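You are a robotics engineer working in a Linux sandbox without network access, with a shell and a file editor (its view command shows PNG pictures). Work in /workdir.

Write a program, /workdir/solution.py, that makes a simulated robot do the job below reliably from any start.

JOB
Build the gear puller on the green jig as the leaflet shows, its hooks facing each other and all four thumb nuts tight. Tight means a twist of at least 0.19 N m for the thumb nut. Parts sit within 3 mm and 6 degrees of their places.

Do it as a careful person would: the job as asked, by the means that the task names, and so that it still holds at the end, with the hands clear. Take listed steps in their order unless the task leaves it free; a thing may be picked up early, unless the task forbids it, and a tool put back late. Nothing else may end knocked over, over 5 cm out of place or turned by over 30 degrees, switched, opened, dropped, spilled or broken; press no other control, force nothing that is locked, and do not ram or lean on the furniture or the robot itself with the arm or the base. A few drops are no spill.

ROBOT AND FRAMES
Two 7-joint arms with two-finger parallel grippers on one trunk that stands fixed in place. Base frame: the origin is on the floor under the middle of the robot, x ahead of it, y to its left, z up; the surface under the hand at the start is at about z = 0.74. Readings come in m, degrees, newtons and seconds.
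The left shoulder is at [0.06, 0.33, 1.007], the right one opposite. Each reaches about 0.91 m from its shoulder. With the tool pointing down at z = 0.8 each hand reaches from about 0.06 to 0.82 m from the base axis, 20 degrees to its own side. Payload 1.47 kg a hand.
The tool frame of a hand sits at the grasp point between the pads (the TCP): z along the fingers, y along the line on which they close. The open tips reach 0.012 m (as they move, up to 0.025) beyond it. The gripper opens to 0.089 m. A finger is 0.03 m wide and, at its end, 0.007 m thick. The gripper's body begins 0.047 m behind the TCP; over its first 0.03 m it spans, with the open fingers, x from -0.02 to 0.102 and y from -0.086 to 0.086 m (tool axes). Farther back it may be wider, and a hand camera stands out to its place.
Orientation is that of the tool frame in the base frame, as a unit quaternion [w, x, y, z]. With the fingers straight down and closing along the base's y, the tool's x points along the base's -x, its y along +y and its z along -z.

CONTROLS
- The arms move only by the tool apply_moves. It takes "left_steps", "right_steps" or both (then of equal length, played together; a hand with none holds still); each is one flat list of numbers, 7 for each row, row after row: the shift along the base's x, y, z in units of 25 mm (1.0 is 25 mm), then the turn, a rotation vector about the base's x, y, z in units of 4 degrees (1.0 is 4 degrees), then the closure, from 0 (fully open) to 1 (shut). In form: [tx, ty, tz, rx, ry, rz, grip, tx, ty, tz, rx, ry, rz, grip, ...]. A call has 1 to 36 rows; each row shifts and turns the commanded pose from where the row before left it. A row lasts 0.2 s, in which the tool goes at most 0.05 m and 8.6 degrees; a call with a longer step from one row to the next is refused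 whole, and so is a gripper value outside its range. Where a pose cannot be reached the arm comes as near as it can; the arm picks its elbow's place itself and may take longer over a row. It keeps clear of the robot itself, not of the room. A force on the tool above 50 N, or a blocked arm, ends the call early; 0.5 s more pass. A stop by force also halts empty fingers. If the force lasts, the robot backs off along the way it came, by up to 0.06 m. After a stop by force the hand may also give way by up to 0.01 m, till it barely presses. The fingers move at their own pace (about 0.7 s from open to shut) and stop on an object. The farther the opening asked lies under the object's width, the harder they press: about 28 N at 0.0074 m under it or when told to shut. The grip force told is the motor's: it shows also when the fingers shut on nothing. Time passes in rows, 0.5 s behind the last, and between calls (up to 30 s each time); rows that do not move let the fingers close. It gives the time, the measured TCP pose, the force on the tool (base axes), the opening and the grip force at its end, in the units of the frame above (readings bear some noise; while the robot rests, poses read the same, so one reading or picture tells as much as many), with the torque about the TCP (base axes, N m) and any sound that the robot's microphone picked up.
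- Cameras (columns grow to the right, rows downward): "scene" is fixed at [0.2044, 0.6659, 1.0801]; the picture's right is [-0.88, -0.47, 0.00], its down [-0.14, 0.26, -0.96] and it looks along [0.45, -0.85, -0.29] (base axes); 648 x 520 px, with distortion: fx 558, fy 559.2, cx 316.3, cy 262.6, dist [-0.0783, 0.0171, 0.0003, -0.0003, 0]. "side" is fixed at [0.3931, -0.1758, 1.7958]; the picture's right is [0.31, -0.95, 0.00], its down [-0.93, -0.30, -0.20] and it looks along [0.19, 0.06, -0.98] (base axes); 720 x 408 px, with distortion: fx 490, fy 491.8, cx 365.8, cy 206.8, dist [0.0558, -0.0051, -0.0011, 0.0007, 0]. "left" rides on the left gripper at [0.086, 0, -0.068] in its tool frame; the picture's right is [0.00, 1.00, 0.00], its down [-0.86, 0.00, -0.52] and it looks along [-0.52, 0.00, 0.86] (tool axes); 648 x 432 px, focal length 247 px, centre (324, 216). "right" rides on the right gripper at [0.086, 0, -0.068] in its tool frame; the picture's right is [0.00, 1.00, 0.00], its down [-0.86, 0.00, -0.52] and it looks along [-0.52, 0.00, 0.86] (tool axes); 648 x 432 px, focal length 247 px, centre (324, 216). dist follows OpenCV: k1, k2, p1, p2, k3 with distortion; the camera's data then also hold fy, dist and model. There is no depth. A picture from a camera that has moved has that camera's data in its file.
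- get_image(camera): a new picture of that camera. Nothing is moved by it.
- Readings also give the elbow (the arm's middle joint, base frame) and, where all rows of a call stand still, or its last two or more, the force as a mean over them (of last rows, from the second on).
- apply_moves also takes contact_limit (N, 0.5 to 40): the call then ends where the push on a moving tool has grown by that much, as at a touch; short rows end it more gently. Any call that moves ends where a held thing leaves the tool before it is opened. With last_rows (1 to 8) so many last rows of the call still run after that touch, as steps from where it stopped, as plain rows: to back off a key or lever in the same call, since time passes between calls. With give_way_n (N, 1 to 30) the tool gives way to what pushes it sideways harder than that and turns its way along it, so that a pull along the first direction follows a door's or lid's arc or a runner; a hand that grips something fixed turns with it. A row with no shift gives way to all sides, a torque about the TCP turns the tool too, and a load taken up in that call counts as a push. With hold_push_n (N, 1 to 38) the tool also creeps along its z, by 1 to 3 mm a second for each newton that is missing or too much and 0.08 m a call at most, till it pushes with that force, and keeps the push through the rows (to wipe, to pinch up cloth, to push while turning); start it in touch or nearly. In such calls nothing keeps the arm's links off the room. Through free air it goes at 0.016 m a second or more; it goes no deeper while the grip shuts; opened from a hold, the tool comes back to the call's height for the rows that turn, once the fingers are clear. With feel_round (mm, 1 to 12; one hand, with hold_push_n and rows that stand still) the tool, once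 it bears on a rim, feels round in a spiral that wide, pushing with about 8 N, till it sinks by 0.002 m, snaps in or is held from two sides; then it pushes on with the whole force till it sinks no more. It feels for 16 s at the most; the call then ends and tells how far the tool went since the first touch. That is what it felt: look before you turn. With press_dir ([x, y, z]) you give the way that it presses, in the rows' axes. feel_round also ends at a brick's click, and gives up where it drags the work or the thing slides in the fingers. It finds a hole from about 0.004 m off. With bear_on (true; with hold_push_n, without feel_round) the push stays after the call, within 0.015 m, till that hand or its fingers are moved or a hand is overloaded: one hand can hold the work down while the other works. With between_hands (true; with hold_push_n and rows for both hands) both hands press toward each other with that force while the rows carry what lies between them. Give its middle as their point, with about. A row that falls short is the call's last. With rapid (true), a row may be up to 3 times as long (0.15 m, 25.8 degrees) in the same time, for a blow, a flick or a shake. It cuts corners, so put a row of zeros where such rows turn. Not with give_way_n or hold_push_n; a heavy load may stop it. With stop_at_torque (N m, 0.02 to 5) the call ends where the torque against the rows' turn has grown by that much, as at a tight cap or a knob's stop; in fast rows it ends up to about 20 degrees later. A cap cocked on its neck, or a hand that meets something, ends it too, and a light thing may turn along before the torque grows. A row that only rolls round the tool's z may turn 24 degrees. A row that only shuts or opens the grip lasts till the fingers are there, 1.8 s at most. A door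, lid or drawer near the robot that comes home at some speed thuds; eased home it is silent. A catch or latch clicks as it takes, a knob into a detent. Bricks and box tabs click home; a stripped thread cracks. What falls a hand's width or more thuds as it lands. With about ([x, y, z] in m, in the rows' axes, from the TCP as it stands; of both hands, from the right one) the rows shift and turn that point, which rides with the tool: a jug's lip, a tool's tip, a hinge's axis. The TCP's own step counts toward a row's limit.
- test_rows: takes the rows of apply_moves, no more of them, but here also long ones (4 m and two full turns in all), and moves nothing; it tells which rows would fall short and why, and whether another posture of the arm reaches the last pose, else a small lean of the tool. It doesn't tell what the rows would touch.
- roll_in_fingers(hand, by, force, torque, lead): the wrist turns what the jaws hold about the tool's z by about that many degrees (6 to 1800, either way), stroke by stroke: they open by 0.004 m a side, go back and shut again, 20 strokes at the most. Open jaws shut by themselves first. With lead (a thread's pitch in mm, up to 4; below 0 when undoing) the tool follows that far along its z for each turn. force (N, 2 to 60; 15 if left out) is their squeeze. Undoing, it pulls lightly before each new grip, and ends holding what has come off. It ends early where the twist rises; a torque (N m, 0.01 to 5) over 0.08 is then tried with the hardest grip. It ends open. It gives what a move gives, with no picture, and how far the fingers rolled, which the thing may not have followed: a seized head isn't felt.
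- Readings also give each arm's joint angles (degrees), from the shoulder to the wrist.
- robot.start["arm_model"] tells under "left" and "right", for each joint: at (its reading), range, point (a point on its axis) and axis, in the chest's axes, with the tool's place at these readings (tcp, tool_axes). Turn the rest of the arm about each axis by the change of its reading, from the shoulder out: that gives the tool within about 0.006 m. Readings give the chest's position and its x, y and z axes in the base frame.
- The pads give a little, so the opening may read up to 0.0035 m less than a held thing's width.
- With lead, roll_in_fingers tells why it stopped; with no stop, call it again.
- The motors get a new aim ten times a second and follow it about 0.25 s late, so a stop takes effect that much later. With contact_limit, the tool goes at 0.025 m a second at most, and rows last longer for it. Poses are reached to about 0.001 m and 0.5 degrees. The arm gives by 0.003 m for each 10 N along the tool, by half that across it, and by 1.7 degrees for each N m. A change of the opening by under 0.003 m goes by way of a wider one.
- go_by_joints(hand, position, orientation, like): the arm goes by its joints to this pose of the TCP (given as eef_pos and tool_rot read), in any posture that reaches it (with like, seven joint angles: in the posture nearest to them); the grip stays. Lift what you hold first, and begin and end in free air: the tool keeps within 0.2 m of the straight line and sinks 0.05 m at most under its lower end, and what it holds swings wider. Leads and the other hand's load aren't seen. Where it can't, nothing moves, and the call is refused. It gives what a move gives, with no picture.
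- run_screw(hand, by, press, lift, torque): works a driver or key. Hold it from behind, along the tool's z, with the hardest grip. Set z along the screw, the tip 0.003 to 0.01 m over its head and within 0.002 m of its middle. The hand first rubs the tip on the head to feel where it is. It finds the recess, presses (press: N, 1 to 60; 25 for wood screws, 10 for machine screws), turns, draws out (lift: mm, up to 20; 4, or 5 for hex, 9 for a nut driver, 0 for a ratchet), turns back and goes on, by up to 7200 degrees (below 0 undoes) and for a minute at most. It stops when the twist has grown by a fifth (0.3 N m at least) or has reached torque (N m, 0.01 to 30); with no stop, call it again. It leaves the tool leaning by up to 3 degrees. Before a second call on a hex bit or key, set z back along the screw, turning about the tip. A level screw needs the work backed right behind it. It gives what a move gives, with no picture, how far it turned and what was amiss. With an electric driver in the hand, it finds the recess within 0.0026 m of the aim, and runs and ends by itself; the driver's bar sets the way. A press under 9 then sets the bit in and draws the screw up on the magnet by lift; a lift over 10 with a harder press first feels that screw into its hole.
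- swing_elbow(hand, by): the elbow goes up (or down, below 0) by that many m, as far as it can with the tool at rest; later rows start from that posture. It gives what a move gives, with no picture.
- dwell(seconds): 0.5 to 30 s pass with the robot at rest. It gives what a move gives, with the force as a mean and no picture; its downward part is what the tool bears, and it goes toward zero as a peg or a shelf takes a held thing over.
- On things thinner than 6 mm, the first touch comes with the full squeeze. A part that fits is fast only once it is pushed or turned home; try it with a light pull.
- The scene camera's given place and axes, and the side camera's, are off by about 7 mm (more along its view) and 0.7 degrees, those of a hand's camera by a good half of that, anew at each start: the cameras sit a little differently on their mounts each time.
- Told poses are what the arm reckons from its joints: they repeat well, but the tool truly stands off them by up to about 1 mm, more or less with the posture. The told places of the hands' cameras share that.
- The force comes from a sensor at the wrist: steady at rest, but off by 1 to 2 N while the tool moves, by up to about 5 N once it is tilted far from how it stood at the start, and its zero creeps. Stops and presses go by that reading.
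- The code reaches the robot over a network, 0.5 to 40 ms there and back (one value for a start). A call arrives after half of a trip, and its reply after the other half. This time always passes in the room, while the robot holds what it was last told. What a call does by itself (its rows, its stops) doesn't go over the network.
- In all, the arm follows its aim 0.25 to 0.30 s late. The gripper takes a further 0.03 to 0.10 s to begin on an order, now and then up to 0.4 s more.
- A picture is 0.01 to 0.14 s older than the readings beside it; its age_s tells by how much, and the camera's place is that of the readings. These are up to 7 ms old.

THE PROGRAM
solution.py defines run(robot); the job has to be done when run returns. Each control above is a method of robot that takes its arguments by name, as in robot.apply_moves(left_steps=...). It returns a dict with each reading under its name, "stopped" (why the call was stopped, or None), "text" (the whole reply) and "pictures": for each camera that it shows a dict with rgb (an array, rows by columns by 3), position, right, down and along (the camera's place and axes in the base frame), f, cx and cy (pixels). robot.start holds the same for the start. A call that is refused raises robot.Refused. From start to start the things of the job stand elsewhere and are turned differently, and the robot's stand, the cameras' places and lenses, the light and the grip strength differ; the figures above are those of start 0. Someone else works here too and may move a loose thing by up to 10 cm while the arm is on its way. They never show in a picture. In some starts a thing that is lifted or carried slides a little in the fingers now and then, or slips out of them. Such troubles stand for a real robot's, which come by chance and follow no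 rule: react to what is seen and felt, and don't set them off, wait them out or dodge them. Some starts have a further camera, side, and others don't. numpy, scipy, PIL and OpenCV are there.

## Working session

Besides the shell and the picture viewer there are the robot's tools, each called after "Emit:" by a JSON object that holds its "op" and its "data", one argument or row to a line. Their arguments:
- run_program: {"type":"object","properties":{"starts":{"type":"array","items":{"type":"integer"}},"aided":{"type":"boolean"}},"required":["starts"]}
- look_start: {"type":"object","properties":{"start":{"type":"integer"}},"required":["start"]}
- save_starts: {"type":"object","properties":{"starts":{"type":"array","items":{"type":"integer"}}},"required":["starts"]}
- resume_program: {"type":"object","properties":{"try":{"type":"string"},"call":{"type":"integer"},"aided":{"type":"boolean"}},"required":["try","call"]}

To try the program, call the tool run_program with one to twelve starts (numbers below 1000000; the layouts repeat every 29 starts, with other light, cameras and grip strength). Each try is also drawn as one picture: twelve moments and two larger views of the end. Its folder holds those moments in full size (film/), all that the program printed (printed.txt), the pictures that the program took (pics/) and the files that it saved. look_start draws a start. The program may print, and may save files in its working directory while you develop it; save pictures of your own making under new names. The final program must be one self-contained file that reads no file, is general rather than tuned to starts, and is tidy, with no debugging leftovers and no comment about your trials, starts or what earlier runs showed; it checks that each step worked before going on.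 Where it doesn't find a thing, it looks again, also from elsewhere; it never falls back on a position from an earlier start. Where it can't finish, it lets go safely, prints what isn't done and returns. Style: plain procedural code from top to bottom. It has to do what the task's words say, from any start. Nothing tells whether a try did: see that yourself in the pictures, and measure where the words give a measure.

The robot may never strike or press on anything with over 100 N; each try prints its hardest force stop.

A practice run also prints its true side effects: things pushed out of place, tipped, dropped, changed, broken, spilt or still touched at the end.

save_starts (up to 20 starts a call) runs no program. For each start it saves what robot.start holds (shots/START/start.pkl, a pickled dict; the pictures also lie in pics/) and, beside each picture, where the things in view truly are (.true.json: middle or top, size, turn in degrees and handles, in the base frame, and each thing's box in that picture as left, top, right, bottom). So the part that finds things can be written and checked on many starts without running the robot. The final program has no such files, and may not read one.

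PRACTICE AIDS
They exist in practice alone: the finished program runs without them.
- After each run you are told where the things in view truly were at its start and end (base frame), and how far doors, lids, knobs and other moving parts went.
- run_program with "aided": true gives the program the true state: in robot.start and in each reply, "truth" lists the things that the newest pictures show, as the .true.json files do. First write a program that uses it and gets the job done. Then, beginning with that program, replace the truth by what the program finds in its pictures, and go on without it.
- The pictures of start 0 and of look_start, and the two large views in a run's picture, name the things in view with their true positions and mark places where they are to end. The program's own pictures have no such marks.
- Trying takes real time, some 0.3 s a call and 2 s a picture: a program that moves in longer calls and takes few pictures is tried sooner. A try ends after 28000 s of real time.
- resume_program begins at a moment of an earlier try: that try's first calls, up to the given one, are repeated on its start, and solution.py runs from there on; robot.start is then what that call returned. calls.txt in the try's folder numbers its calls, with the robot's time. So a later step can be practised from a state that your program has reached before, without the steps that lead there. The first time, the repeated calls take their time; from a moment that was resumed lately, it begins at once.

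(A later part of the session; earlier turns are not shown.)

```bash
cd /workdir && cat src/f_plan.py src/g_stock.py
```

```text
# ---------------------------------------------------------------- choosing grasps

MAP_CORNER, MAP_SIZE = np.array([0.1, -0.75]), (1000, 1500)
MARGINS = (1, 2, 4)
SYMMETRY = {"bolt": 60, "nut": 15, "strap": 180}


def box_points(x, y, z, spacing):
    """Points over the faces of a box that is given by its three ranges in mm."""
    axes = [np.linspace(low, high, int(np.ceil(abs(high - low) / spacing)) + 1) for low, high in (x, y, z)]
    points = np.stack(np.meshgrid(*axes), axis=-1).reshape(-1, 3)
    return points[(points == [x[0], y[0], z[0]]).any(axis=1) | (points == [x[1], y[1], z[1]]).any(axis=1)] * MM


@lru_cache(None)
def gripper_points(opening):
    pad, tip = opening / 2 / MM, tip_reach(opening) / MM
    finger = np.vstack([box_points((-15.5, 15.5), (pad, pad + 7), (tip - 36, tip), 7),
                        box_points((-8, 8), (pad + 8, pad + 14.5), (tip - 36, tip - 14), 9),
                        box_points((-17, 17), (pad, pad + 34), (-50, tip - 44), 18)])
    return np.vstack([finger, finger * [1, -1, 1], box_points((-42, 112), (-45, 45), (-100, -48), 30)])


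def relief(job, things):
    """Maps in mm cells of how high things stand, grown sideways by each of the margins."""
    heights = np.full(MAP_SIZE, TABLE - MM, np.float32)
    tops = [apply(thing["pose"], piece) for thing in things for piece in SHAPES[thing["kind"]]["pieces"]]
    for rise in np.arange(0, 0.3, 0.01):
        band = oblong(rise / LEAFLET_SLOPE - 0.012, 0.16, -LEAFLET_WIDTH / 2 - 0.025, LEAFLET_WIDTH / 2 + 0.025)
        tops.append(apply(job["leaflet"], at_height(band, rise + 0.01)))
    for top in sorted(tops, key=lambda corners: corners[:, 2].max()):
        cells = ((top[:, :2] - MAP_CORNER) / MM * 16)[:, ::-1].astype(np.int32)
        cv2.fillConvexPoly(heights, cv2.convexHull(cells), float(top[:, 2].max()), shift=4)
    return [cv2.dilate(heights, cv2.getStructuringElement(cv2.MORPH_ELLIPSE, (2 * m + 1, 2 * m + 1))) for m in MARGINS]


def crowding(maps, tool, points):
    """The cost of how near the points of a tool come to things: 0 with room to spare, infinite in collision."""
    points = apply(tool, points)
    cells = tuple(np.clip(((points[:, :2] - MAP_CORNER) / MM).round().astype(int), 0, np.array(MAP_SIZE) - 1).T)
    for heights, cost in zip(maps[::-1], (0, 4, 14)):
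        if (points[:, 2] > heights[cells]).all():
            return cost
    return np.inf


def grasp_family(site, sides, width, touch, lows, tilts, slides=(0,), leans=(0,), cost=0.0, lasting=True):
    """Grasps round a site of a part (all in mm and degrees, in the part's frame).

    The pads meet the part on the patch touch = (half its length, lowest z, highest z). A low is the height of
    the lowest fingertip; a slide moves the fingers towards the camera's side. A lasting grasp is fit for seating
    a part, or for setting up one that has fallen; the others only serve to move it to a better place.
    """
    half, bottom, top = touch
    patch = np.array([[x, 0, z] for x in np.linspace(-half, half, 7) for z in np.linspace(bottom, top, 7)])
    tip, grasps = tip_reach(width * MM) / MM, []
    corners = prism(oblong(-15.5, 15.5, -width / 2 - 7, width / 2 + 7), tip, tip)
    for low, tilt, slide, lean in product(lows, tilts, slides, leans):
        tool = pointing(0, tilt, lean)
        tool = shifted(tool, (slide, 0, (bottom + top) / 2))
        tool = shifted(tool, tool[:3, 2] * (low - apply(tool, corners)[:, 2].min()) / tool[2, 2])
        x, _, z = apply(inverse(tool), patch).T
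        covered = ((np.abs(x) < 15) & (z < tip - 0.3) & (z > tip - 36)).mean()
        if covered > 0.12:
            tool[:3, 3] *= MM
            price = cost + 0.25 * abs(tilt) + 2.0 * abs(lean) + 0.4 * abs(slide) + 15 * (1 - covered)
            grasps += [{"tool": flat(site[0] * MM, site[1] * MM, 0, side) @ tool, "width": width * MM, "cost": price,
                        "low": low * MM, "side": side, "lasting": lasting and lean == 0} for side in sides]
    return grasps


ALL_ROUND = range(0, 360, 15)
LEG_GRASPS = [grasp for x, width, cost in ((-41, 15, 0), (-34, 15.5, 2), (-27, 16, 8), (-52, 14, 4), (-63, 13, 12)) for side in (0, 180)
              for grasp in grasp_family((x, 0), [side], width, (14, 1, 15), (2, 12.6), range(0, 31, 6),
                                        leans=(0, 4, -4, 8, -8), cost=cost + side / 60, lasting=cost < 10)]
GRASPS = {
    "bolt": grasp_family((0, 0), ALL_ROUND, 8, (0, 24, 37), (21,), (0, 6, 12), (0, 5, -5))
    + grasp_family((0, 0), ALL_ROUND, 8, (0, 22, 37), (16,), range(18, 43, 6), (0, 5, -5)),
    "nut": grasp_family((0, 0), ALL_ROUND, 23.5, (0, 4.5, 14.5), (3.5,), (0,))
    + grasp_family((0, 0), ALL_ROUND, 23.5, (0, 4.5, 14.5), (2.5,), (12,), cost=45)
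    + grasp_family((0, 0), ALL_ROUND, 23.5, (0, 4.5, 14.5), (1.5,), range(0, 37, 6), (0, 5, 9, -5, -9), lasting=False),
    "strap": grasp_family((0, 0), (0, 180), 20, (14, 0.7, 3.3), (0.2,), (0, 2, 4))
    + grasp_family((0, 0), (90, 270), 75, (0, 0.7, 3.3), (0.2, -4, -8), range(0, 25, 4), (0, 6), cost=10, lasting=False),
    "yoke": [grasp for x in (33, -33, -40) for side in (0, 180)
             for grasp in grasp_family((x, 0), [side], 11, (14, 7, 9), (1.5,), range(0, 37, 6), leans=(0, 6, -6, 12, -12),
                                       cost=abs(x) - 33 + (0 if (x > 0) == (side > 0) else 5))],
    "left leg": LEG_GRASPS,
    "right leg": LEG_GRASPS,
    "lying bolt": grasp_family((6, 0), [0], 8, (10, 4.5, 5.5), (1,), [-32], [-9.5])
    + grasp_family((4, 0), (0, 180), 8, (12, 4.5, 5.5), (1,), range(0, 31, 6), leans=(0, 10, -10), lasting=False),
    "lying nut": grasp_family((0, 0), [0], 23.5, (5, 11, 12), (1,), [-32], [2])
    + grasp_family((0, 0), (0, 180), 23.5, (5, 11, 12), (2,), range(0, 37, 6), leans=(0, 15, -15), lasting=False),
    "upturned nut": grasp_family((0, 0), ALL_ROUND, 23.5, (0, 0.5, 10.5), (1,), [-32], [-5])
    + grasp_family((0, 0), ALL_ROUND, 23.5, (0, 0.5, 10.5), (1.5,), range(0, 37, 6), (0, 5, -5), lasting=False),
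}
# What a fallen part becomes when a lasting grasp turns it over, and the pose of that in the fallen part's frame.
SET_UP = {"lying bolt": ("bolt", FALLEN["lying bolt"]), "lying nut": ("nut", FALLEN["lying nut"]),
          "upturned nut": ("lying nut", FALLEN["upturned nut"] @ inverse(FALLEN["lying nut"]))}


def tool_cost(maps, hand, tool, points):
    """The cost of working at this tool pose, from the arm's reach and the room round the fingers."""
    spare, roll = reach(hand, np.array([tool, raised(tool, 0.055)]))
    if spare.min() < 0.002 or spare.max() > 0.36 or np.abs(roll).max() > 162:
        return np.inf
    return crowding(maps, tool, points) + max(0.0, 0.012 - spare.min()) * 300 + abs(roll[0]) / 90


def best_gap(maps, hand, tool, width):
    """The cost of a tool pose with the fingers apart for a part of this width, and the opening that suits it."""
    cost = tool_cost(maps, hand, tool, gripper_points(round(width + 0.012, 4)))
    if cost < 4:
        return cost, width + 0.012
    return min((cost, width + 0.012), (tool_cost(maps, hand, tool, gripper_points(round(width + 0.005, 4))) + 3, width + 0.005))


def best_seating(maps, hand, kind, seat, held, width):
    """The cheapest of the like ways to put a held part on its seat: cost, the part's pose, opening to let go."""
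    ways = []
    for turn in range(0, 360, SYMMETRY.get(kind, 360)):
        place = seat @ flat(0, 0, 0, turn)
        cost, opening = best_gap(maps, hand, place @ inverse(held), width)
        ways.append((cost, turn, place, opening))
    cost, _, place, opening = min(ways, key=lambda way: way[:2])
    return cost, place, opening


def best_grasp(maps, part, prices):
    """The cheapest grasp on a part. The prices, by (hand, number of grasp), tell what comes after each."""
    best, grasps = {"cost": np.inf}, GRASPS[part["kind"]]
    for (hand, number), price in sorted(prices.items(), key=lambda item: item[1]):
        if price >= best["cost"]:
            break
        grasp = grasps[number]
        cost, opening = best_gap(maps, hand, part["pose"] @ grasp["tool"], grasp["width"])
        if price + cost < best["cost"]:
            best = {"cost": price + cost, "hand": hand, "grasp": grasp, "opening": opening, "part": part}
    return best


def grasp_prices(maps, kind, seat):
    """The cost of each lasting grasp, by (hand, number of grasp). With a seat, the cost of putting it there is added."""
    prices = {}
    for hand, (number, grasp) in product(HANDS, enumerate(GRASPS[kind])):
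        if grasp["lasting"]:
            cost = 0 if kind in FALLEN else best_seating(maps, hand, kind, seat, inverse(grasp["tool"]), grasp["width"])[0]
            if cost < np.inf:
                prices[hand, number] = cost + grasp["cost"]
    return prices


def plan_fetch(job, parts, seat):
    """Which of the parts to take next and how: with a lasting grasp if that is good, or else by way of the table."""
    maps, kind = relief(job, everything(job)), parts[0]["kind"]
    direct = {key: price + 3 * is_parked(job, key[0]) for key, price in grasp_prices(maps, kind, seat).items()}
    by_table = {(hand, number): grasp["cost"] + 25 + min(direct.values(), default=np.inf) + 3 * is_parked(job, hand)
                for hand, (number, grasp) in product(HANDS, enumerate(GRASPS[kind]))}
    plans = [{**best_grasp(maps, part, offer), "direct": offer is direct} for part in parts for offer in (direct, by_table)]
    return min(plans, key=lambda plan: plan["cost"] + (10 * plan["part"].get("moves", 0) if "part" in plan and not plan["direct"] else 0))


def plan_put_down(job, hold, seat):
    """A free place on the table where a held part can be left and then taken with a lasting grasp."""
    part, hand, jig = hold["part"], hold["hand"], job["jig"]["pose"]
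    maps, corners = relief(job, everything(job)), SHAPES[part["kind"]]["corners"]
    prices = grasp_prices(maps, part["kind"], seat)
    taken = np.vstack([apply(thing["pose"], SHAPES[thing["kind"]]["points"][::5]) for thing in everything(job)])[:, :2]
    middle = (corners.max(axis=0) + corners.min(axis=0)) / 2 * [1, 1, 0]
    room = np.linalg.norm(corners[:, :2] - middle[:2], axis=1).max() + 0.04
    spots = [jig[:2, 3] + (x, y) for x in np.arange(-0.26, -0.11, 0.02) for y in np.arange(-0.28, 0.29, 0.02)]
    spots.sort(key=lambda spot: max(0.0, room - np.linalg.norm(taken - spot, axis=1).min()) * 10 + length(spot - jig[:2, 3]))
    best = (np.inf, None, None)
    for rank, (x, y) in enumerate(spots[:120:4]):
        if best[0] < 2 * rank + min(prices.values(), default=0) + 4:
            break
        for yaw in range(0, 360, 30):
            place = flat(x, y, TABLE, yaw) @ pose(-middle)
            cost, opening = best_gap(maps, hand, tool_to_leave(hold, place), hold["width"])
            cost += 2 * rank + length(turn_between(job["aim"][hand] @ hold["held"], place)) / 90
            if cost < best[0]:
                cost += min(best_grasp(maps, {**part, "pose": place}, prices)["cost"], 200)
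                best = min(best, (cost, place, opening), key=lambda item: item[0])
    return best[1:]


def tool_to_leave(hold, place):
    """The tool's pose that leaves a held part at a place on the table, a little above it if the fingers reach lower."""
    tool = place @ inverse(hold["held"])
    return raised(tool, max(0.0, TABLE + 0.2 * MM - apply(tool, gripper_points(hold["width"]))[:, 2].min()))


def everything(job):
    return [job["jig"]] + job["fixtures"] + job["seated"] + job["loose"]


# ---------------------------------------------------------------- taking stock

NEEDED = {"yoke": 1, "left leg": 1, "right leg": 1, "nut": 4, "strap": 4, "bolt": 4}
LEAST_SCORE = {"yoke": 0.45, "leg": 0.45, "nut": 0.48, "strap": 0.42, "bolt": 0.4}
FIRST_SPOTS = np.array([(0.42, 0.33), (0.58, 0.33), (0.74, 0.33), (0.74, 0.11), (0.58, 0.11), (0.42, 0.11)])
OTHER_SPOTS = np.array([(0.35, 0.22), (0.5, 0.4), (0.66, 0.4), (0.84, 0.38), (0.84, 0.2), (0.66, 0.22), (0.5, 0.22),
                        (0.35, 0.04), (0.5, 0.04), (0.66, 0.04), (0.8, 0.04)])


def look_over(job, hand, spots, height):
    """Pictures of each of the spots from above, with the fingers wide open."""
    pictures = []
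    for x, y in spots:
        eye = min(x, 0.74)
        tool = pointing(0, 28 + np.degrees(np.arctan2(x - eye, height - TABLE)))
        set_opening(job, hand, WIDE_OPEN)
        travel(job, hand, drawn_in(job, hand, shifted(tool, (eye, y, height) - apply(tool, MOUNT[:3, 3])), 0))
        pictures.append(take_picture(job, hand))
    return pictures


def look_all_over(job, spots, height):
    return [picture for hand in HANDS for picture in look_over(job, hand, spots * [1, SIDE[hand]], height)]


def survey(job):
    """Looks over the whole table with both hands, and learns how their cameras sit."""
    pictures = []
    for hand in HANDS:
        straighten_arm(job, hand, parking(hand))
    for hand in HANDS:
        own = look_over(job, hand, FIRST_SPOTS * [1, SIDE[hand]], 1.02)
        job["mount"][hand], found = camera_mount(own)
        log(job, "mount", hand, found, (inverse(MOUNT) @ job["mount"][hand])[:3, 3] / MM)  #DBG
        for picture in own:
            set_mount(picture, job["mount"][hand])
        pictures += own
    return pictures


def middle_of(thing):
    corners = SHAPES[thing["kind"]]["corners"]
    return apply(thing["pose"], (corners.max(axis=0) + corners.min(axis=0)) / 2)


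def overlaps(thing, other):
    """Whether a good part of a thing lies within the other's outline, seen from above."""
    points = apply(thing["pose"], SHAPES[thing["kind"]]["points"][::7])[:, :2].astype(np.float32)
    hulls = [cv2.convexHull(apply(other["pose"], piece)[:, :2].astype(np.float32)) for piece in SHAPES[other["kind"]]["pieces"]]
    return np.mean([max(cv2.pointPolygonTest(hull, point, True) for hull in hulls) > -MM for point in points]) > 0.3


def upright(kind):
    return family(kind) if kind in FALLEN else kind


def lacking(job, kind):
    return NEEDED[kind] - sum(upright(part["kind"]) == kind for part in job["seated"] + job["loose"])


def is_plausible(job, thing):
    """Whether something that looks like a part stands on what is really there, and isn't a known thing or a drawing."""
    behind, across, _ = apply(inverse(job["leaflet"]), middle_of(thing))
    floors = [JIG_TOP] if overlaps(thing, job["jig"]) else [TABLE] + [RAIL_TOP] * (not job["fixtures"])
    if any(overlaps(thing, rest) for rest in job["fixtures"]):
        floors = [RAIL_TOP]
    return (thing["pose"][2, 3] in floors and (behind < 0 or abs(across) > LEAFLET_WIDTH / 2)
            and not any(overlaps(thing, other) for other in job["seated"] + job["loose"]))


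def add_parts(job, pictures, window, kinds, floors):
    """Adds to the loose parts the best that the pictures show of these kinds, as far as such parts are lacking."""
    things = [thing for kind, floor in product(kinds, floors)
              for thing in search(pictures, window, kind, floor, 3 * NEEDED[upright(kind)] + 2)]
    for thing in things:
        thing["score"] -= 0.08 * sum(other["kind"] == thing["kind"] and overlaps(thing, other) for other in job["mistakes"])
    for thing in sorted(things, key=lambda thing: -thing["score"]):
        if lacking(job, upright(thing["kind"])) and thing["score"] > LEAST_SCORE[family(thing["kind"])] and is_plausible(job, thing):
            job["loose"].append(thing)
            log(job, "found", thing["kind"], thing["score"], show(thing["pose"]))  #DBG
        elif thing["score"] > 0.35 and len(floors) > 1:  #DBG
            log(job, "   not", thing["kind"], thing["score"], show(thing["pose"]))  #DBG


def work_place(job, near=None):
    """The window of the table round the jig where its parts may be, or the part of that near a place."""
    x, y, _ = job["jig"]["pose"][:3, 3]
    low, high = np.array([0.23, y - 0.475]), np.array([x + 0.38, y + 0.47])
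    if near is not None:
        low, high = np.maximum(low, np.minimum(near, high) - 0.17), np.minimum(high, np.maximum(near, low) + 0.17)
    return low[0], high[0], low[1], high[1]


def look_for(job, kind, near=None):
    """Searches for lacking parts of a kind, however they lie: near a place first, then all over the table."""
    kinds, floors = [other for other in LOOKS if upright(other) == kind], (TABLE, JIG_TOP, RAIL_TOP)
    if near is not None:
        log(job, "LOOK NEAR", kind, near)  #DBG
        spots = near + np.array([(-0.07, 0), (0.03, 0.06), (0.03, -0.06)])
        add_parts(job, look_over(job, "left" if near[1] > 0 else "right", spots, 0.97), work_place(job, near), kinds, floors)
    for spots, height in ((FIRST_SPOTS, 1.02), (OTHER_SPOTS, 0.97)):
        if lacking(job, kind):
            log(job, "LOOK ALL OVER", kind)  #DBG
            add_parts(job, look_all_over(job, spots, height), work_place(job), kinds, floors)


def take_stock(job):
    """Finds the jig, the leaflet, the parts and the straps' rest. Gives whether the jig is there."""
    pictures = survey(job)
    for again in (False, True):
        if again:
            pictures = look_all_over(job, OTHER_SPOTS, 1.02)
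        jigs = [jig for jig in search(pictures, (0.3, 0.9, -0.45, 0.45), "jig", JIG_TOP, 2) if jig["score"] > 0.45]
        if jigs:
            break
    else:
        return False
    job["jig"] = max(jigs, key=lambda jig: jig["score"])
    job["leaflet"] = leaflet_foot(pictures, job["jig"]["pose"])
    log(job, "jig", job["jig"]["score"], show(job["jig"]["pose"]), "leaflet", show(job["leaflet"]))  #DBG
    for kinds in (["yoke"], ["left leg", "right leg"], ["nut"], ["strap"], ["bolt"]):
        add_parts(job, pictures, work_place(job), kinds, [RAIL_TOP if "strap" in kinds else TABLE])
    for kind in NEEDED:
        look_for(job, kind)
    straps = np.array([part["pose"][:3, 3] for part in job["loose"] if part["pose"][2, 3] == RAIL_TOP])
    if len(straps) > 1:
        along = np.linalg.svd(straps - straps.mean(axis=0))[2][0]
        job["fixtures"] = [{"kind": "rest", "pose": flat(*straps.mean(axis=0)[:2], TABLE, azimuth(along))}]
    return True
```

```bash
cd /workdir && cat src/h_handle.py src/i_seat.py src/z_debug.py
```

```text
# ---------------------------------------------------------------- picking up and putting down

TURNED_OVER = {"left leg": "right leg", "right leg": "left leg", "nut": "upturned nut", "upturned nut": "nut"}


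def neighbours(job, thing):
    return [(SHAPES[other["kind"]], other["pose"]) for other in everything(job)
            if other is not thing and length(middle_of(other) - middle_of(thing)) < 0.15]


def distance_between(kind, first, second):
    corners = SHAPES[kind]["corners"]
    return np.linalg.norm(apply(first, corners) - apply(second, corners), axis=1).max()


def forget(job, part):
    job["loose"] = [other for other in job["loose"] if other is not part]


def check_place(job, picture, part):
    """Fits a loose part anew. Gives whether it lies as was thought; if it isn't there at all, it is searched for."""
    kind, old, others = part["kind"], part["pose"], neighbours(job, part)
    place, found = max((fit_resting([picture], kind, old @ flat(0, 0, 0, more), (7, 4, 2, 1.5), others)
                        for more in LOOKS[kind].get("close", [0])), key=lambda item: item[1])
    other_way = fit_resting([picture], TURNED_OVER[kind], place, (3, 1.5), others)[1] if kind in TURNED_OVER else 0
    log(job, "check", kind, found, other_way, show(place), "was", show(old), view=(kind, place))  #DBG
    if max(found, other_way) < 0.36:
        forget(job, part)
        job["mistakes"].append(part)
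        look_for(job, upright(kind), middle_of(part)[:2])
        return False
    part["pose"] = place
    if other_way > found + 0.04:
        part["kind"] = TURNED_OVER[kind]
    return part["kind"] == kind and length(middle_of(part) - middle_of({"kind": kind, "pose": old})) < 4 * MM


def is_held(job, hold):
    return "left the tool" not in (job["reading"]["stopped"] or "") and opening_of(job, hold["hand"]) > hold["width"] - 5 * MM


def has_slid(job, picture, hold):
    """Looks whether the held part has slid or turned between the pads, and if so takes note of its new pose."""
    pads, kind = pose((0, 0, tip_reach(hold["width"]) - 0.006)), hold["part"]["kind"]

    def fit_from(start, spread, spans):
        def moved(values):
            return pads @ pose(start[:3] + values[:3], start[3:] + values[3:]) @ inverse(pads) @ hold["held"]

        term = (picture, SHAPES[kind], lambda v: inverse(picture["mount"]) @ moved(v), [picture["fingers"]])
        values, found, _ = fit([term], spread, spans)
        return moved(values), found[0]

    _, before = fit_from(np.zeros(6), (0.3 * MM, 0.2 * MM, 0.3 * MM, 0.4, 0.4, 0.4), (2, 1.5))
    held, found = max((fit_from(np.array([0, 0, drop * MM, 0, pitch, 0]), (3 * MM, 0.4 * MM, 3 * MM, 2, 6, 2), (7, 4, 2, 1.5))
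                       for drop, pitch in product((0, 6), (0, 12, -12))), key=lambda item: item[1])
    slid = found > before + 0.07 and distance_between(kind, held, hold["held"]) > 2 * MM
    log(job, "SLID" if slid else "held", kind, before, found, show(held), "was", show(hold["held"]), "op", opening_of(job, hold["hand"]) / MM, view=(kind, picture["tool"] @ held))  #DBG
    if slid:
        hold["held"] = held
    return slid


def pick(job, plan):
    """Takes a part as planned and lifts it. Gives the hold, or None if the fingers didn't get it."""
    part, hand, grasp = plan["part"], plan["hand"], plan["grasp"]
    log(job, "PICK", part["kind"], hand, plan["direct"], plan["cost"], show(part["pose"] @ grasp["tool"]), plan["opening"])  #DBG
    hover = max(0.04, TABLE + 0.056 - part["pose"][2, 3] - max(grasp["low"], 0))
    set_opening(job, hand, max(plan["opening"], 0.06))
    travel(job, hand, raised(part["pose"] @ grasp["tool"], hover))
    if not check_place(job, take_picture(job, hand), part):
        return None
    tool = part["pose"] @ grasp["tool"]
    work_fingers(job, hand, plan["opening"])
    feel_floor = 0 < grasp["low"] < MM
    clear = lower(job, hand, raised(tool, 0.004 * feel_floor), 0.005, 5) < 2 * MM
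    if clear and feel_floor:
        floor = lower(job, hand, raised(tool, -0.005), 0.0007, 2) - 0.005
        log(job, "touch", floor / MM)  #DBG
        send(job, hand, [raised(tool, np.clip(floor, -0.002, 0.002) + 0.0008)])
    if clear:
        work_fingers(job, hand, 0)
    if not clear or abs(opening_of(job, hand) - grasp["width"]) > 2.5 * MM:
        log(job, "MISSED", clear, opening_of(job, hand))  #DBG
        let_go(job, hand, plan["opening"], hover)
        part["misses"] = part.get("misses", 0) + 1
        return None
    forget(job, part)
    x, _, z = (inverse(tool_of(job, hand)) @ tool)[:3, 3]
    hold = {"part": dict(part), "hand": hand, "width": grasp["width"], "held": pose((x, 0, z)) @ inverse(grasp["tool"])}
    lift(job, hand, hover)
    if is_held(job, hold):
        has_slid(job, take_picture(job, hand), hold)
    return hold


def carry(job, hold, target):
    """Takes a held part over everything on the table until the tool is at the target. Gives whether it is still held."""
    hand, corners = hold["hand"], SHAPES[hold["part"]["kind"]]["corners"]
    hanging = max(tool[2, 3] - apply(tool @ hold["held"], corners)[:, 2].min() for tool in (job["aim"][hand], target))
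    if is_held(job, hold):
        move(job, hand, *crossing(job, hand, target, TABLE + 0.06 + hanging), target)
    return is_held(job, hold)


def let_go(job, hand, opening, rise=0.04):
    work_fingers(job, hand, opening)
    lift(job, hand, rise)


def put_down(job, hold, seat):
    """Leaves a held part on the table where it is easy to take again. Gives whether it got there."""
    hand, part = hold["hand"], hold["part"]
    for _ in range(3):
        place, opening = plan_put_down(job, hold, seat)
        log(job, "PUT DOWN", part["kind"], show(place))  #DBG
        if not carry(job, hold, raised(tool_to_leave(hold, place), 0.03)):
            return False
        if not has_slid(job, take_picture(job, hand), hold):
            break
    tool = tool_to_leave(hold, place)
    if lower(job, hand, raised(tool, 0.004), 0.004, 5) < 2 * MM and is_held(job, hold):
        lower(job, hand, raised(tool, -0.004), 0.001, 2)
    log(job, "touch", (tool_of(job, hand) - tool)[2, 3] / MM)  #DBG
    let_go(job, hand, opening)
    job["loose"].append({"kind": part["kind"], "pose": place, "moves": part.get("moves", 0) + 1})
    return True


# ---------------------------------------------------------------- seating parts on the jig

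def refit_jig(job, picture, hold):
    """Fits the jig and what is seated on it anew, as this hand sees it from here."""
    jig = job["jig"]["pose"]
    things = [job["jig"]] + job["seated"]
    covers = [(SHAPES[thing["kind"]], picture["view"] @ thing["pose"]) for thing in things]
    in_hand = [picture["fingers"], (SHAPES[hold["part"]["kind"]], inverse(picture["mount"]) @ hold["held"])]

    def change(values):
        return jig @ flat(values[0], values[1], 0, values[2]) @ inverse(jig)

    terms = [(picture, SHAPES[thing["kind"]], lambda v, at=thing["pose"]: picture["view"] @ change(v) @ at,
              in_hand + covers[:number] + covers[number + 1:]) for number, thing in enumerate(things)]
    values, found, _ = fit(terms, (2 * MM, 2 * MM, 0.5))
    for thing in things:
        thing["pose"] = change(values) @ thing["pose"]
    log(job, "jig", found, show(job["jig"]["pose"]), view=[(t["kind"], t["pose"]) for t in things])  #DBG


def sink(job, hold, tool, depth, allowed):
    """Lowers a held part onto its seat, feeling round for the way in if it stops high. Gives how high it stays."""
    hand = hold["hand"]
    high = lower(job, hand, raised(tool, -0.004), 0.0015, 4) - 0.004
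    log(job, "down", (tool_of(job, hand) - tool)[:3, 3] / MM)  #DBG
    if high > allowed and is_held(job, hold):
        take_picture(job, hand)  #DBG
        send(job, hand, [job["aim"][hand]] * 3, hold_push_n=8, feel_round=3, press_dir=[0, 0, -1])
        log(job, "FELT", job["reading"]["text"].split("\n")[0][:200])  #DBG
        job["aim"][hand] = tool_of(job, hand)
        lift(job, hand, 0.002)
        high = lower(job, hand, raised(job["aim"][hand], (tool - job["aim"][hand])[2, 3] - 0.004), 0.0015, 4) - 0.004
        log(job, "down", (tool_of(job, hand) - tool)[:3, 3] / MM)  #DBG
    return high


def seat_part(job, hold, seat, depth):
    """Puts a held part on its seat and lets go. Gives whether it sank home; if not, it is still held or has been lost."""
    hand, part = hold["hand"], hold["part"]
    allowed = 0.0087 if part["kind"] == "nut" else 0.002
    for _ in range(4):
        cost, place, opening = best_seating(relief(job, everything(job)), hand, part["kind"], job["jig"]["pose"] @ seat,
                                            hold["held"], hold["width"])
        on_jig = inverse(job["jig"]["pose"]) @ place
        log(job, "SEAT", part["kind"], cost, show(place @ inverse(hold["held"])))  #DBG
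        if cost == np.inf or not carry(job, hold, raised(place @ inverse(hold["held"]), depth + 0.009)):
            return False
        picture = take_picture(job, hand)
        if has_slid(job, picture, hold):
            continue
        refit_jig(job, picture, hold)
        tool = job["jig"]["pose"] @ on_jig @ inverse(hold["held"])
        send(job, hand, [raised(tool, depth + rise) for rise in (0.007, 0.005, 0.003)])
        high = sink(job, hold, tool, depth, allowed) if is_held(job, hold) else np.inf
        if not is_held(job, hold):
            return False
        if high < max(allowed, depth - 0.006):
            part["pose"] = job["jig"]["pose"] @ on_jig
            if part["kind"] == "nut" and not screw_down(job, hold, high):
                return False
            let_go(job, hand, opening)
            job["seated"].append(part)
            picture = take_picture(job, hand)
            place, found = fit_resting([picture], part["kind"], part["pose"], others=neighbours(job, part))
            log(job, "seated", part["kind"], high / MM, found, show(inverse(part["pose"]) @ place), view=(part["kind"], place))  #DBG
            return True
        lift(job, hand, depth + 0.009 - high)
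        if part["kind"] == "bolt":
            hold["held"] = hold["held"] @ flat(0, 0, 0, 20)
    return False


# ---------------------------------------------------------------- screwing the nuts down

NUT_GAP = 0.031
TIGHT, FIRM, RESISTING = 0.21, 0.3, 0.08


def stroke_for(job, hold):
    """The longest clockwise stroke about a nut that the arm has room for: the tool's pose at its start, and its angle."""
    hand, axis = hold["hand"], hold["part"]["pose"][:3, 3]
    maps, tool, room = relief(job, everything(job)), hold["part"]["pose"] @ inverse(hold["held"]), {1: 0, -1: 0}
    for sense in room:
        while room[sense] < 330 and tool_cost(maps, hand, swung(tool, axis, sense * (room[sense] + 6)), gripper_points(NUT_GAP)) < np.inf:
            room[sense] += 6
    return {"hand": hand, "axis": axis, "start": swung(tool, axis, room[1]), "angle": room[1] + room[-1],
            "pace": 24 if tool[2, 2] < -0.998 else 8}


def twist(job, stroke, end, pace, lead=0.0, **options):
    """Turns the tool about the nut to an angle of its stroke, sinking by lead a turn. Gives whether a torque stopped it."""
    def angle_now():
        return (azimuth(stroke["start"][:, 0]) - azimuth(job["aim"][stroke["hand"]][:, 0]) + 15) % 360 - 15

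    begin = angle_now()
    angles = np.linspace(begin, end, int(abs(end - begin) / pace) + 2)[1:]
    poses = [raised(swung(stroke["start"], stroke["axis"], -angle), max(stroke["high"] - lead * (angle - begin) / 360, -MM))
             for angle in angles]
    stopped = send(job, stroke["hand"], poses, rapid=pace > 8, **options)
    stroke["high"] -= lead * (angle_now() - begin) / 360
    return "torque" in (stopped or "")


def regrip(job, stroke, back_to):
    """Opens, turns back and grips the nut again. Gives the twist that the new grip itself puts on it."""
    hand = stroke["hand"]
    work_fingers(job, hand, NUT_GAP)
    twist(job, stroke, back_to, stroke["pace"])
    free = job["reading"][hand + "_moment"][2]
    work_fingers(job, hand, 0)
    return job["reading"][hand + "_moment"][2] - free


def screw_down(job, hold, high):
    """Runs a nut down from the bolt's tip and tightens it. Gives whether it stayed on; notes if it isn't felt to be tight."""
    stroke, nut = {**stroke_for(job, hold), "high": high}, hold["part"]
    log(job, "STROKE", stroke["angle"], stroke["pace"])  #DBG
    nut["tight"] = False
    for _ in range(60):
        resists = twist(job, stroke, stroke["angle"], stroke["pace"], THREAD_PITCH * MM, stop_at_torque=RESISTING)
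        if not is_held(job, hold):
            return False
        log(job, "stroke", resists, stroke["high"] / MM, nut_truth(job, stroke))  #DBG
        if (resists and stroke["high"] < 0.003) or stroke["high"] < -0.005:
            break
        regrip(job, stroke, 0)
    end = min(stroke["angle"], 150)
    for number, goal in enumerate((TIGHT, FIRM, FIRM, TIGHT, FIRM, TIGHT)):
        if number < 3 or not nut["tight"]:
            preload = regrip(job, stroke, max(end - 48, 0))
            nut["tight"] |= twist(job, stroke, end, 3, stop_at_torque=round(goal - min(preload, 0.1), 3))
            log(job, "tighten", goal, preload, "torque" in (job["reading"]["stopped"] or ""), nut_truth(job, stroke))  #DBG
    return True


# ---------------------------------------------------------------- the job

def leaflet_steps():
    """The leaflet's steps in order: the kind of part, its seat on the jig, and how deep it sinks to get there."""
    def seat(point, side, z, yaw=0.0):
        return flat(point[0] * MM, side * point[1] * MM, z * MM, yaw)

    def straps(z):
        return [("strap", seat((FAR_POCKET + NEAR_POCKET) / 2, side, z, side * azimuth(FAR_POCKET - NEAR_POCKET)), (tips - z) * MM)
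                for side in (1, -1)]

    tips, stack = BOLT_LENGTH - BOLT_HEAD, 2 * STRAP_THICK + LEG_THICK
    pockets = list(product((FAR_POCKET, NEAR_POCKET), (1, -1)))
    return ([("bolt", seat(point, side, -BOLT_HEAD, 30), BOLT_HEAD * MM) for point, side in pockets]
            + straps(0)
            + [("yoke", seat(FAR_POCKET, 0, STRAP_THICK), (tips - STRAP_THICK) * MM)]
            + [(hand + " leg", seat(NEAR_POCKET, side, STRAP_THICK, -1.8 * side), (tips - STRAP_THICK) * MM) for hand, side in SIDE.items()]
            + straps(STRAP_THICK + LEG_THICK)
            + [("nut", seat(point, side, stack), (tips - stack) * MM) for point, side in pockets])


def next_plan(job, kind, seat):
    """How to fetch a part of this kind, or None. One that has fallen over or onto the jig comes first."""
    parts = [part for part in job["loose"] if upright(part["kind"]) == kind]
    astray = [[part] for part in parts if part["kind"] != kind or part["pose"][2, 3] == JIG_TOP]
    for group in astray + [[part for part in parts if part["kind"] == kind]]:
        plan = plan_fetch(job, group, seat) if group else {"cost": np.inf}
        if plan["cost"] < np.inf:
            return plan
    return None


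def do_step(job, kind, seat, depth):
    """Fetches a part and seats it, with as many tries as are sensible. Gives whether it is seated."""
    for _ in range(12):
        place = job["jig"]["pose"] @ seat
        plan = next_plan(job, kind, place)
        if not plan and lacking(job, kind):
            look_for(job, kind)
            plan = next_plan(job, kind, place)
        if not plan:
            return False
        hold = pick(job, plan)
        if not hold:
            continue
        part = hold["part"]
        if plan["direct"] and part["kind"] in SET_UP:
            part["kind"], change = SET_UP[part["kind"]]
            hold["held"] = hold["held"] @ flat(0, 0, 0, plan["grasp"]["side"]) @ change
        elif plan["direct"] and seat_part(job, hold, seat, depth):
            return True
        if not (is_held(job, hold) and put_down(job, hold, place)):
            log(job, "LOST", kind)  #DBG
            where = job["aim"][hold["hand"]][:2, 3]
            let_go(job, hold["hand"], hold["width"] + 0.008, 0.02)
            look_for(job, kind, where)
    return False


def clear_hands(job):
    """Sets down whatever is still held, and takes both hands away."""
    for hand in HANDS:
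        job["aim"][hand] = tool_of(job, hand)
        if job["grip"][hand] == 1 and opening_of(job, hand) > 3 * MM:
            lower(job, hand, raised(job["aim"][hand], TABLE - job["aim"][hand][2, 3]), 0.003, 4)
            let_go(job, hand, opening_of(job, hand) + 0.008)
        park(job, hand)


def run(robot):
    job = {"robot": robot, "reading": robot.start, "grip": dict.fromkeys(HANDS, 0.0), "mount": dict.fromkeys(HANDS, MOUNT),
           "leaflet": flat(2, 0, TABLE), "fixtures": [], "seated": [], "loose": [], "mistakes": []}
    job["aim"] = {hand: tool_of(job, hand) for hand in HANDS}
    steps = leaflet_steps()
    try:
        if take_stock(job):
            while steps and do_step(job, *steps[0]):
                steps.pop(0)
    except robot.Refused as refusal:
        print("A move was refused:", refusal)
    clear_hands(job)
    loose_nuts = sum(not part.get("tight", True) for part in job["seated"])
    if steps:
        print("Not done: these parts aren't in place:", ", ".join(step[0] for step in steps))
    if loose_nuts:
        print("Not done: the full twist wasn't felt on", loose_nuts, "of the nuts.")


import pickle  #DBG
def fmt(v):  #DBG
    if isinstance(v, (float, np.floating)): return "%.3g" % v  #DBG
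    if isinstance(v, np.ndarray): return "[" + " ".join("%.2f" % x if abs(x) < 1 else "%.1f" % x for x in v.ravel()) + "]"  #DBG
    return str(v)  #DBG
def show(T):  #DBG
    z = T[:3, 2] * (1 if T[2, 2] > 0 else -1)  #DBG
    return "(%.1f %.1f %.1f y%.1f t%.1f,%.1f)" % (*T[:3, 3] / MM, azimuth(T[:, 0]), *np.degrees(np.arcsin(z[:2])))  #DBG
def log(job, *words, view=None):  #DBG
    line = "%6.1f #%d " % (job["reading"].get("clock", 0), job.get("shots", 0) - 1) + " ".join(map(fmt, words))  #DBG
    open("log.txt", "a").write(line + "\n")  #DBG
    if view is not None: pickle.dump(("view", job["shots"] - 1, line, view), open("meta.pkl", "ab"))  #DBG
def log_reply(job, hand, what):  #DBG
    r = job["reading"]  #DBG
    extra = {k: v for k, v in r.items() if not k.startswith(("left_", "right_", "chest")) and k not in ("text", "pictures", "clock", "stopped", "truth") and "joints allow" not in k}  #DBG
    log(job, "   .", hand[0], what, show(tool_of(job, hand)), "F", np.array(r[hand + "_force"]), "M", np.array(r[hand + "_moment"]), "op %.1f" % (r[hand + "_opening"] / MM), r[hand + "_finger_force"], (r["stopped"] or "")[:110], extra or "")  #DBG
def log_picture(job, hand, picture):  #DBG
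    job["shots"] = job.get("shots", 0) + 1  #DBG
    pickle.dump(("picture", job["shots"] - 1, hand, {k: picture[k] for k in ("tool", "opening", "mount", "f", "centre")}, job["truth"]), open("meta.pkl", "ab"))  #DBG
def nut_truth(job, stroke):  #DBG
    T = job["reading"].get("truth") or []  #DBG
    return [(t["name"][-4:], t["yaw"], t["centre"][2]) for t in T if length(np.array(t["centre"][:2]) - stroke["axis"][:2]) < .005]  #DBG
```

```bash
cd /workdir && cat plansim.py off.py look.py logv.sh build.py && python3 build.py && wc -l solution.py
```

```text
exec(open('off.py').read())
def log(*a,**k): pass
JIGS=pickle.load(open('jigs.pkl','rb'))
def fake(s):
    T=things(s); jig=flat(*JIGS[s],JIG_TOP)
    job={'aim':{h:parking(h) for h in HANDS},'jig':{'kind':'jig','pose':jig},'seated':[],'leaflet':flat(jig[0,3]+.245,jig[1,3],TABLE),'loose':[{'kind':k,'pose':p} for k,p in true_parts(T)]}
    for t in T:
        if t['name']=='leaflet' and abs(t['centre'][1]-jig[1,3])<.2:
            job['leaflet']=flat(*t['centre'][:2],TABLE,t['yaw']+90)@flat(-.053,0,0); job['real']=1
    st=np.array([p['pose'][:3,3] for p in job['loose'] if p['kind']=='strap'])
    job['fixtures']=[{'kind':'rest','pose':flat(*st.mean(0)[:2],TABLE,azimuth(np.linalg.svd(st-st.mean(0))[2][0]))}]
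    return job
def tl(T): return '%d'%round(np.degrees(np.arccos(-T[2,2])))
def sim(s,job):
    out=[]; t0=time.time()
    for kind,seat,depth in leaflet_steps():
        txt=kind.split()[-1][0]; place0=job['jig']['pose']@seat
        for _ in range(6):
            plan=next_plan(job,kind,place0)
            if not plan: txt+='NOPLAN'; break
            part=plan['part']; g=plan['grasp']; forget(job,part)
            txt+='%s%s/%d'%(plan['hand'][0].upper(),tl(g['tool']),plan['cost'])
            job['aim']={h:parking(h) for h in HANDS}; job['aim'][plan['hand']]=part['pose']@g['tool']
            hold=dict(part=part,hand=plan['hand'],width=g['width'],held=inverse(g['tool']))
            if plan['direct'] and part['kind'] in SET_UP:
                part['kind'],ch=SET_UP[part['kind']]; hold['held']=hold['held']@flat(0,0,0,g['side'])@ch
            elif plan['direct']:
                part['pose']=best_seating(relief(job,everything(job)),plan['hand'],kind,place0,hold['held'],g['width'])[1]
                if kind=='nut': txt+='s%d'%stroke_for(job,hold)['angle']
                job['seated'].append(part); break
            place,_=plan_put_down(job,hold,place0); txt+='>'
            if place is None: txt+='NOSPOT'; break
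            part['pose']=place; part['moves']=part.get('moves',0)+1; job['loose'].append(part)
        out.append(txt)
    print(s,'*' if 'real' in job else '','%.0fs'%(time.time()-t0),*out,flush=True)
if __name__=='__main__':
    for s in map(int,sys.argv[1:]): sim(s,fake(s))
import glob, pickle, time, json, sys
for f in sorted(glob.glob('/workdir/src/*.py')): exec(compile(open(f).read(),f,'exec'))
from view import load, sheet
from layouts import things
np.set_printoptions(precision=2,suppress=True,linewidth=170)
def oldpic(f):
    p=load(f); eef=np.eye(4); eef[:3,:3]=p['R']; eef[:3,3]=p['tcp']
    return dict(rgb=p['rgb'],smooth=cv2.GaussianBlur(p['rgb'].astype(np.float32),(0,0),0.6),f=247.1,centre=np.array([p['cx'],p['cy']])-.5,tool=eef,opening=p['opening'],truth=p['truth'],hand=p['hand'])
def oldsurvey(s):
    out=[]
    for h in ('left','right'):
        P=[oldpic('runs/005_start%d/sv_%s%d.pkl'%(s,h,i)) for i in range(6)]
        m,f=camera_mount(P)
        for p in P: set_mount(p,m)
        out+=P
    return out
def overlay(pic,items,c=None,w=648,h=432,k=2,g=.7):
    "items: (shape, frame in camera, blockers)"
    u,v=(324,216) if c is None else c
    M=np.array([[k,0,-(u-w/2)*k],[0,k,-(v-h/2)*k]])
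    im=cv2.warpAffine((255*(pic['rgb']/255.)**g).astype(np.uint8),M,(int(w*k),int(h*k)),flags=cv2.INTER_CUBIC)
    for shape,frame,bl in items:
        sh=visible_edges(pic,shape,frame,bl)
        for q in to_pixels(pic,apply(frame,shape['points'][sh]))*k+M[:,2]:
            cv2.circle(im,(int(q[0]*16),int(q[1]*16)),14,(255,0,255),-1,cv2.LINE_AA,4)
    return im
NAMES={'puller bolt':'bolt','thumb nut':'nut','link strap':'strap','red puller yoke':'yoke'}
def true_parts(T):
    out=[]
    for t in T:
        k=NAMES.get(t['name']); x,y,_=t['centre']; z=t['foot_top_z'][0]
        if t['name']=='puller leg':
            hook=1 if t['tilt']<90 else -1
            out.append(('right leg' if hook>0 else 'left leg',flat(x,y,z,t['yaw']+90*hook)@flat(.0437,-.005*hook,0)))
        elif k: out.append((k,flat(x,y,z,t['yaw']+(90 if k=='yoke' else 0))))
    return out
def load_run(name):
    "pictures (list) and views (list of (index, line, items))"
    d='runs/'+name+'/'; files=[f for f in sorted(glob.glob(d+'pics/*.png'),key=lambda f:int(f.split('/')[-1].split('_')[0])) if not f.split('/')[-1].startswith('000')]
    metas,views=[],[]
    with open(d+'meta.pkl','rb') as f:
        while True:
            try: r=pickle.load(f)
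            except EOFError: break
            if r[0]=='picture': metas.append(r)
            else: views.append((r[1],r[2],r[3] if isinstance(r[3],list) else [r[3]]))
    last={m[2]:m[3]['mount'] for m in metas}
    def get(i):
        _,_,hand,p,truth=metas[i]; p=dict(p); rgb=cv2.imread(files[i])[...,::-1].copy()
        p.update(rgb=rgb,smooth=cv2.GaussianBlur(rgb.astype(np.float32),(0,0),.6),truth=truth,hand=hand)
        set_mount(p,last[hand] if p['mount'] is MOUNT or np.allclose(p['mount'],MOUNT) else p['mount']); return p
    get.count=len(metas)
    for h in last:
        if np.allclose(last[h],MOUNT): last[h]=camera_mount([get(i) for i in range(min(12,len(metas))) if metas[i][2]==h])[0]
    return get,views
def tile(p,items,text,size=300,span=None,g=.7):
    fr=[(SHAPES[k],p['view']@T,[p['fingers']]) for k,T in items]
    if fr:
        c=np.vstack([to_pixels(p,apply(f,s['corners'])) for s,f,_ in fr]).clip((0,0),(648,432)); w=span or max(70,(c.max(0)-c.min(0)).max()*1.25); c=(c.max(0)+c.min(0))/2
    else: c=np.array([324,240]); w=span or 260
    im=overlay(p,fr,c,w,w,size/w,g); im=cv2.resize(im,(size,size))
    cv2.putText(im,text,(2,14),0,.5,(0,0,0),3); cv2.putText(im,text,(2,14),0,.5,(255,255,0),1); return im
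# look.py RUN ids... : tiles with logged overlays ; rN = raw crop; fN = full picture
exec(open('off.py').read())
get,views=load_run(sys.argv[1]); ims=[]; size=320
for a in sys.argv[2:]:
    if a[0]=='f': ims.append(cv2.putText((255*(get(int(a[1:]))['rgb']/255.)**.75).astype(np.uint8),a,(2,14),0,.5,(255,0,0),1)); continue
    if a[0]=='r': ims.append(tile(get(int(a[1:])),[],a,size,170)); continue
    lo,hi=(list(map(int,a.split('-')))*2)[:2] if '-' not in a else map(int,a.split('-'))
    for i,line,items in views:
        if lo<=i<=hi: ims.append(tile(get(i),items,' '.join(line.split()[1:5])[:30],size))
sheet(ims,min(len(ims),6 if ims[0].shape[1]<400 else 3),'m')
#!/bin/bash
# logv.sh RUN from to [all]
awk -v a=$2 -v b=$3 '/^ *[0-9]+\.[0-9] #/ && $1>=a && $1<=b' runs/$1/log.txt | { [ -z "$4" ] && grep -v '    \. ' || cat; } | sed 's/ t-\?0.0,-\?0.0//g' | cut -c1-${W:-200}
import glob, sys
text=''.join(open(f).read() for f in sorted(glob.glob('/workdir/src/*.py')))
if 'final' in sys.argv:
    text='\n'.join(l for l in text.split('\n') if not l.endswith('#DBG')).rstrip('\n')+'\n'
open('/workdir/solution.py','w').write(text); compile(text,'solution.py','exec'); print(len(text.split('\n')),'lines')
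1440 lines
1439 solution.py
```

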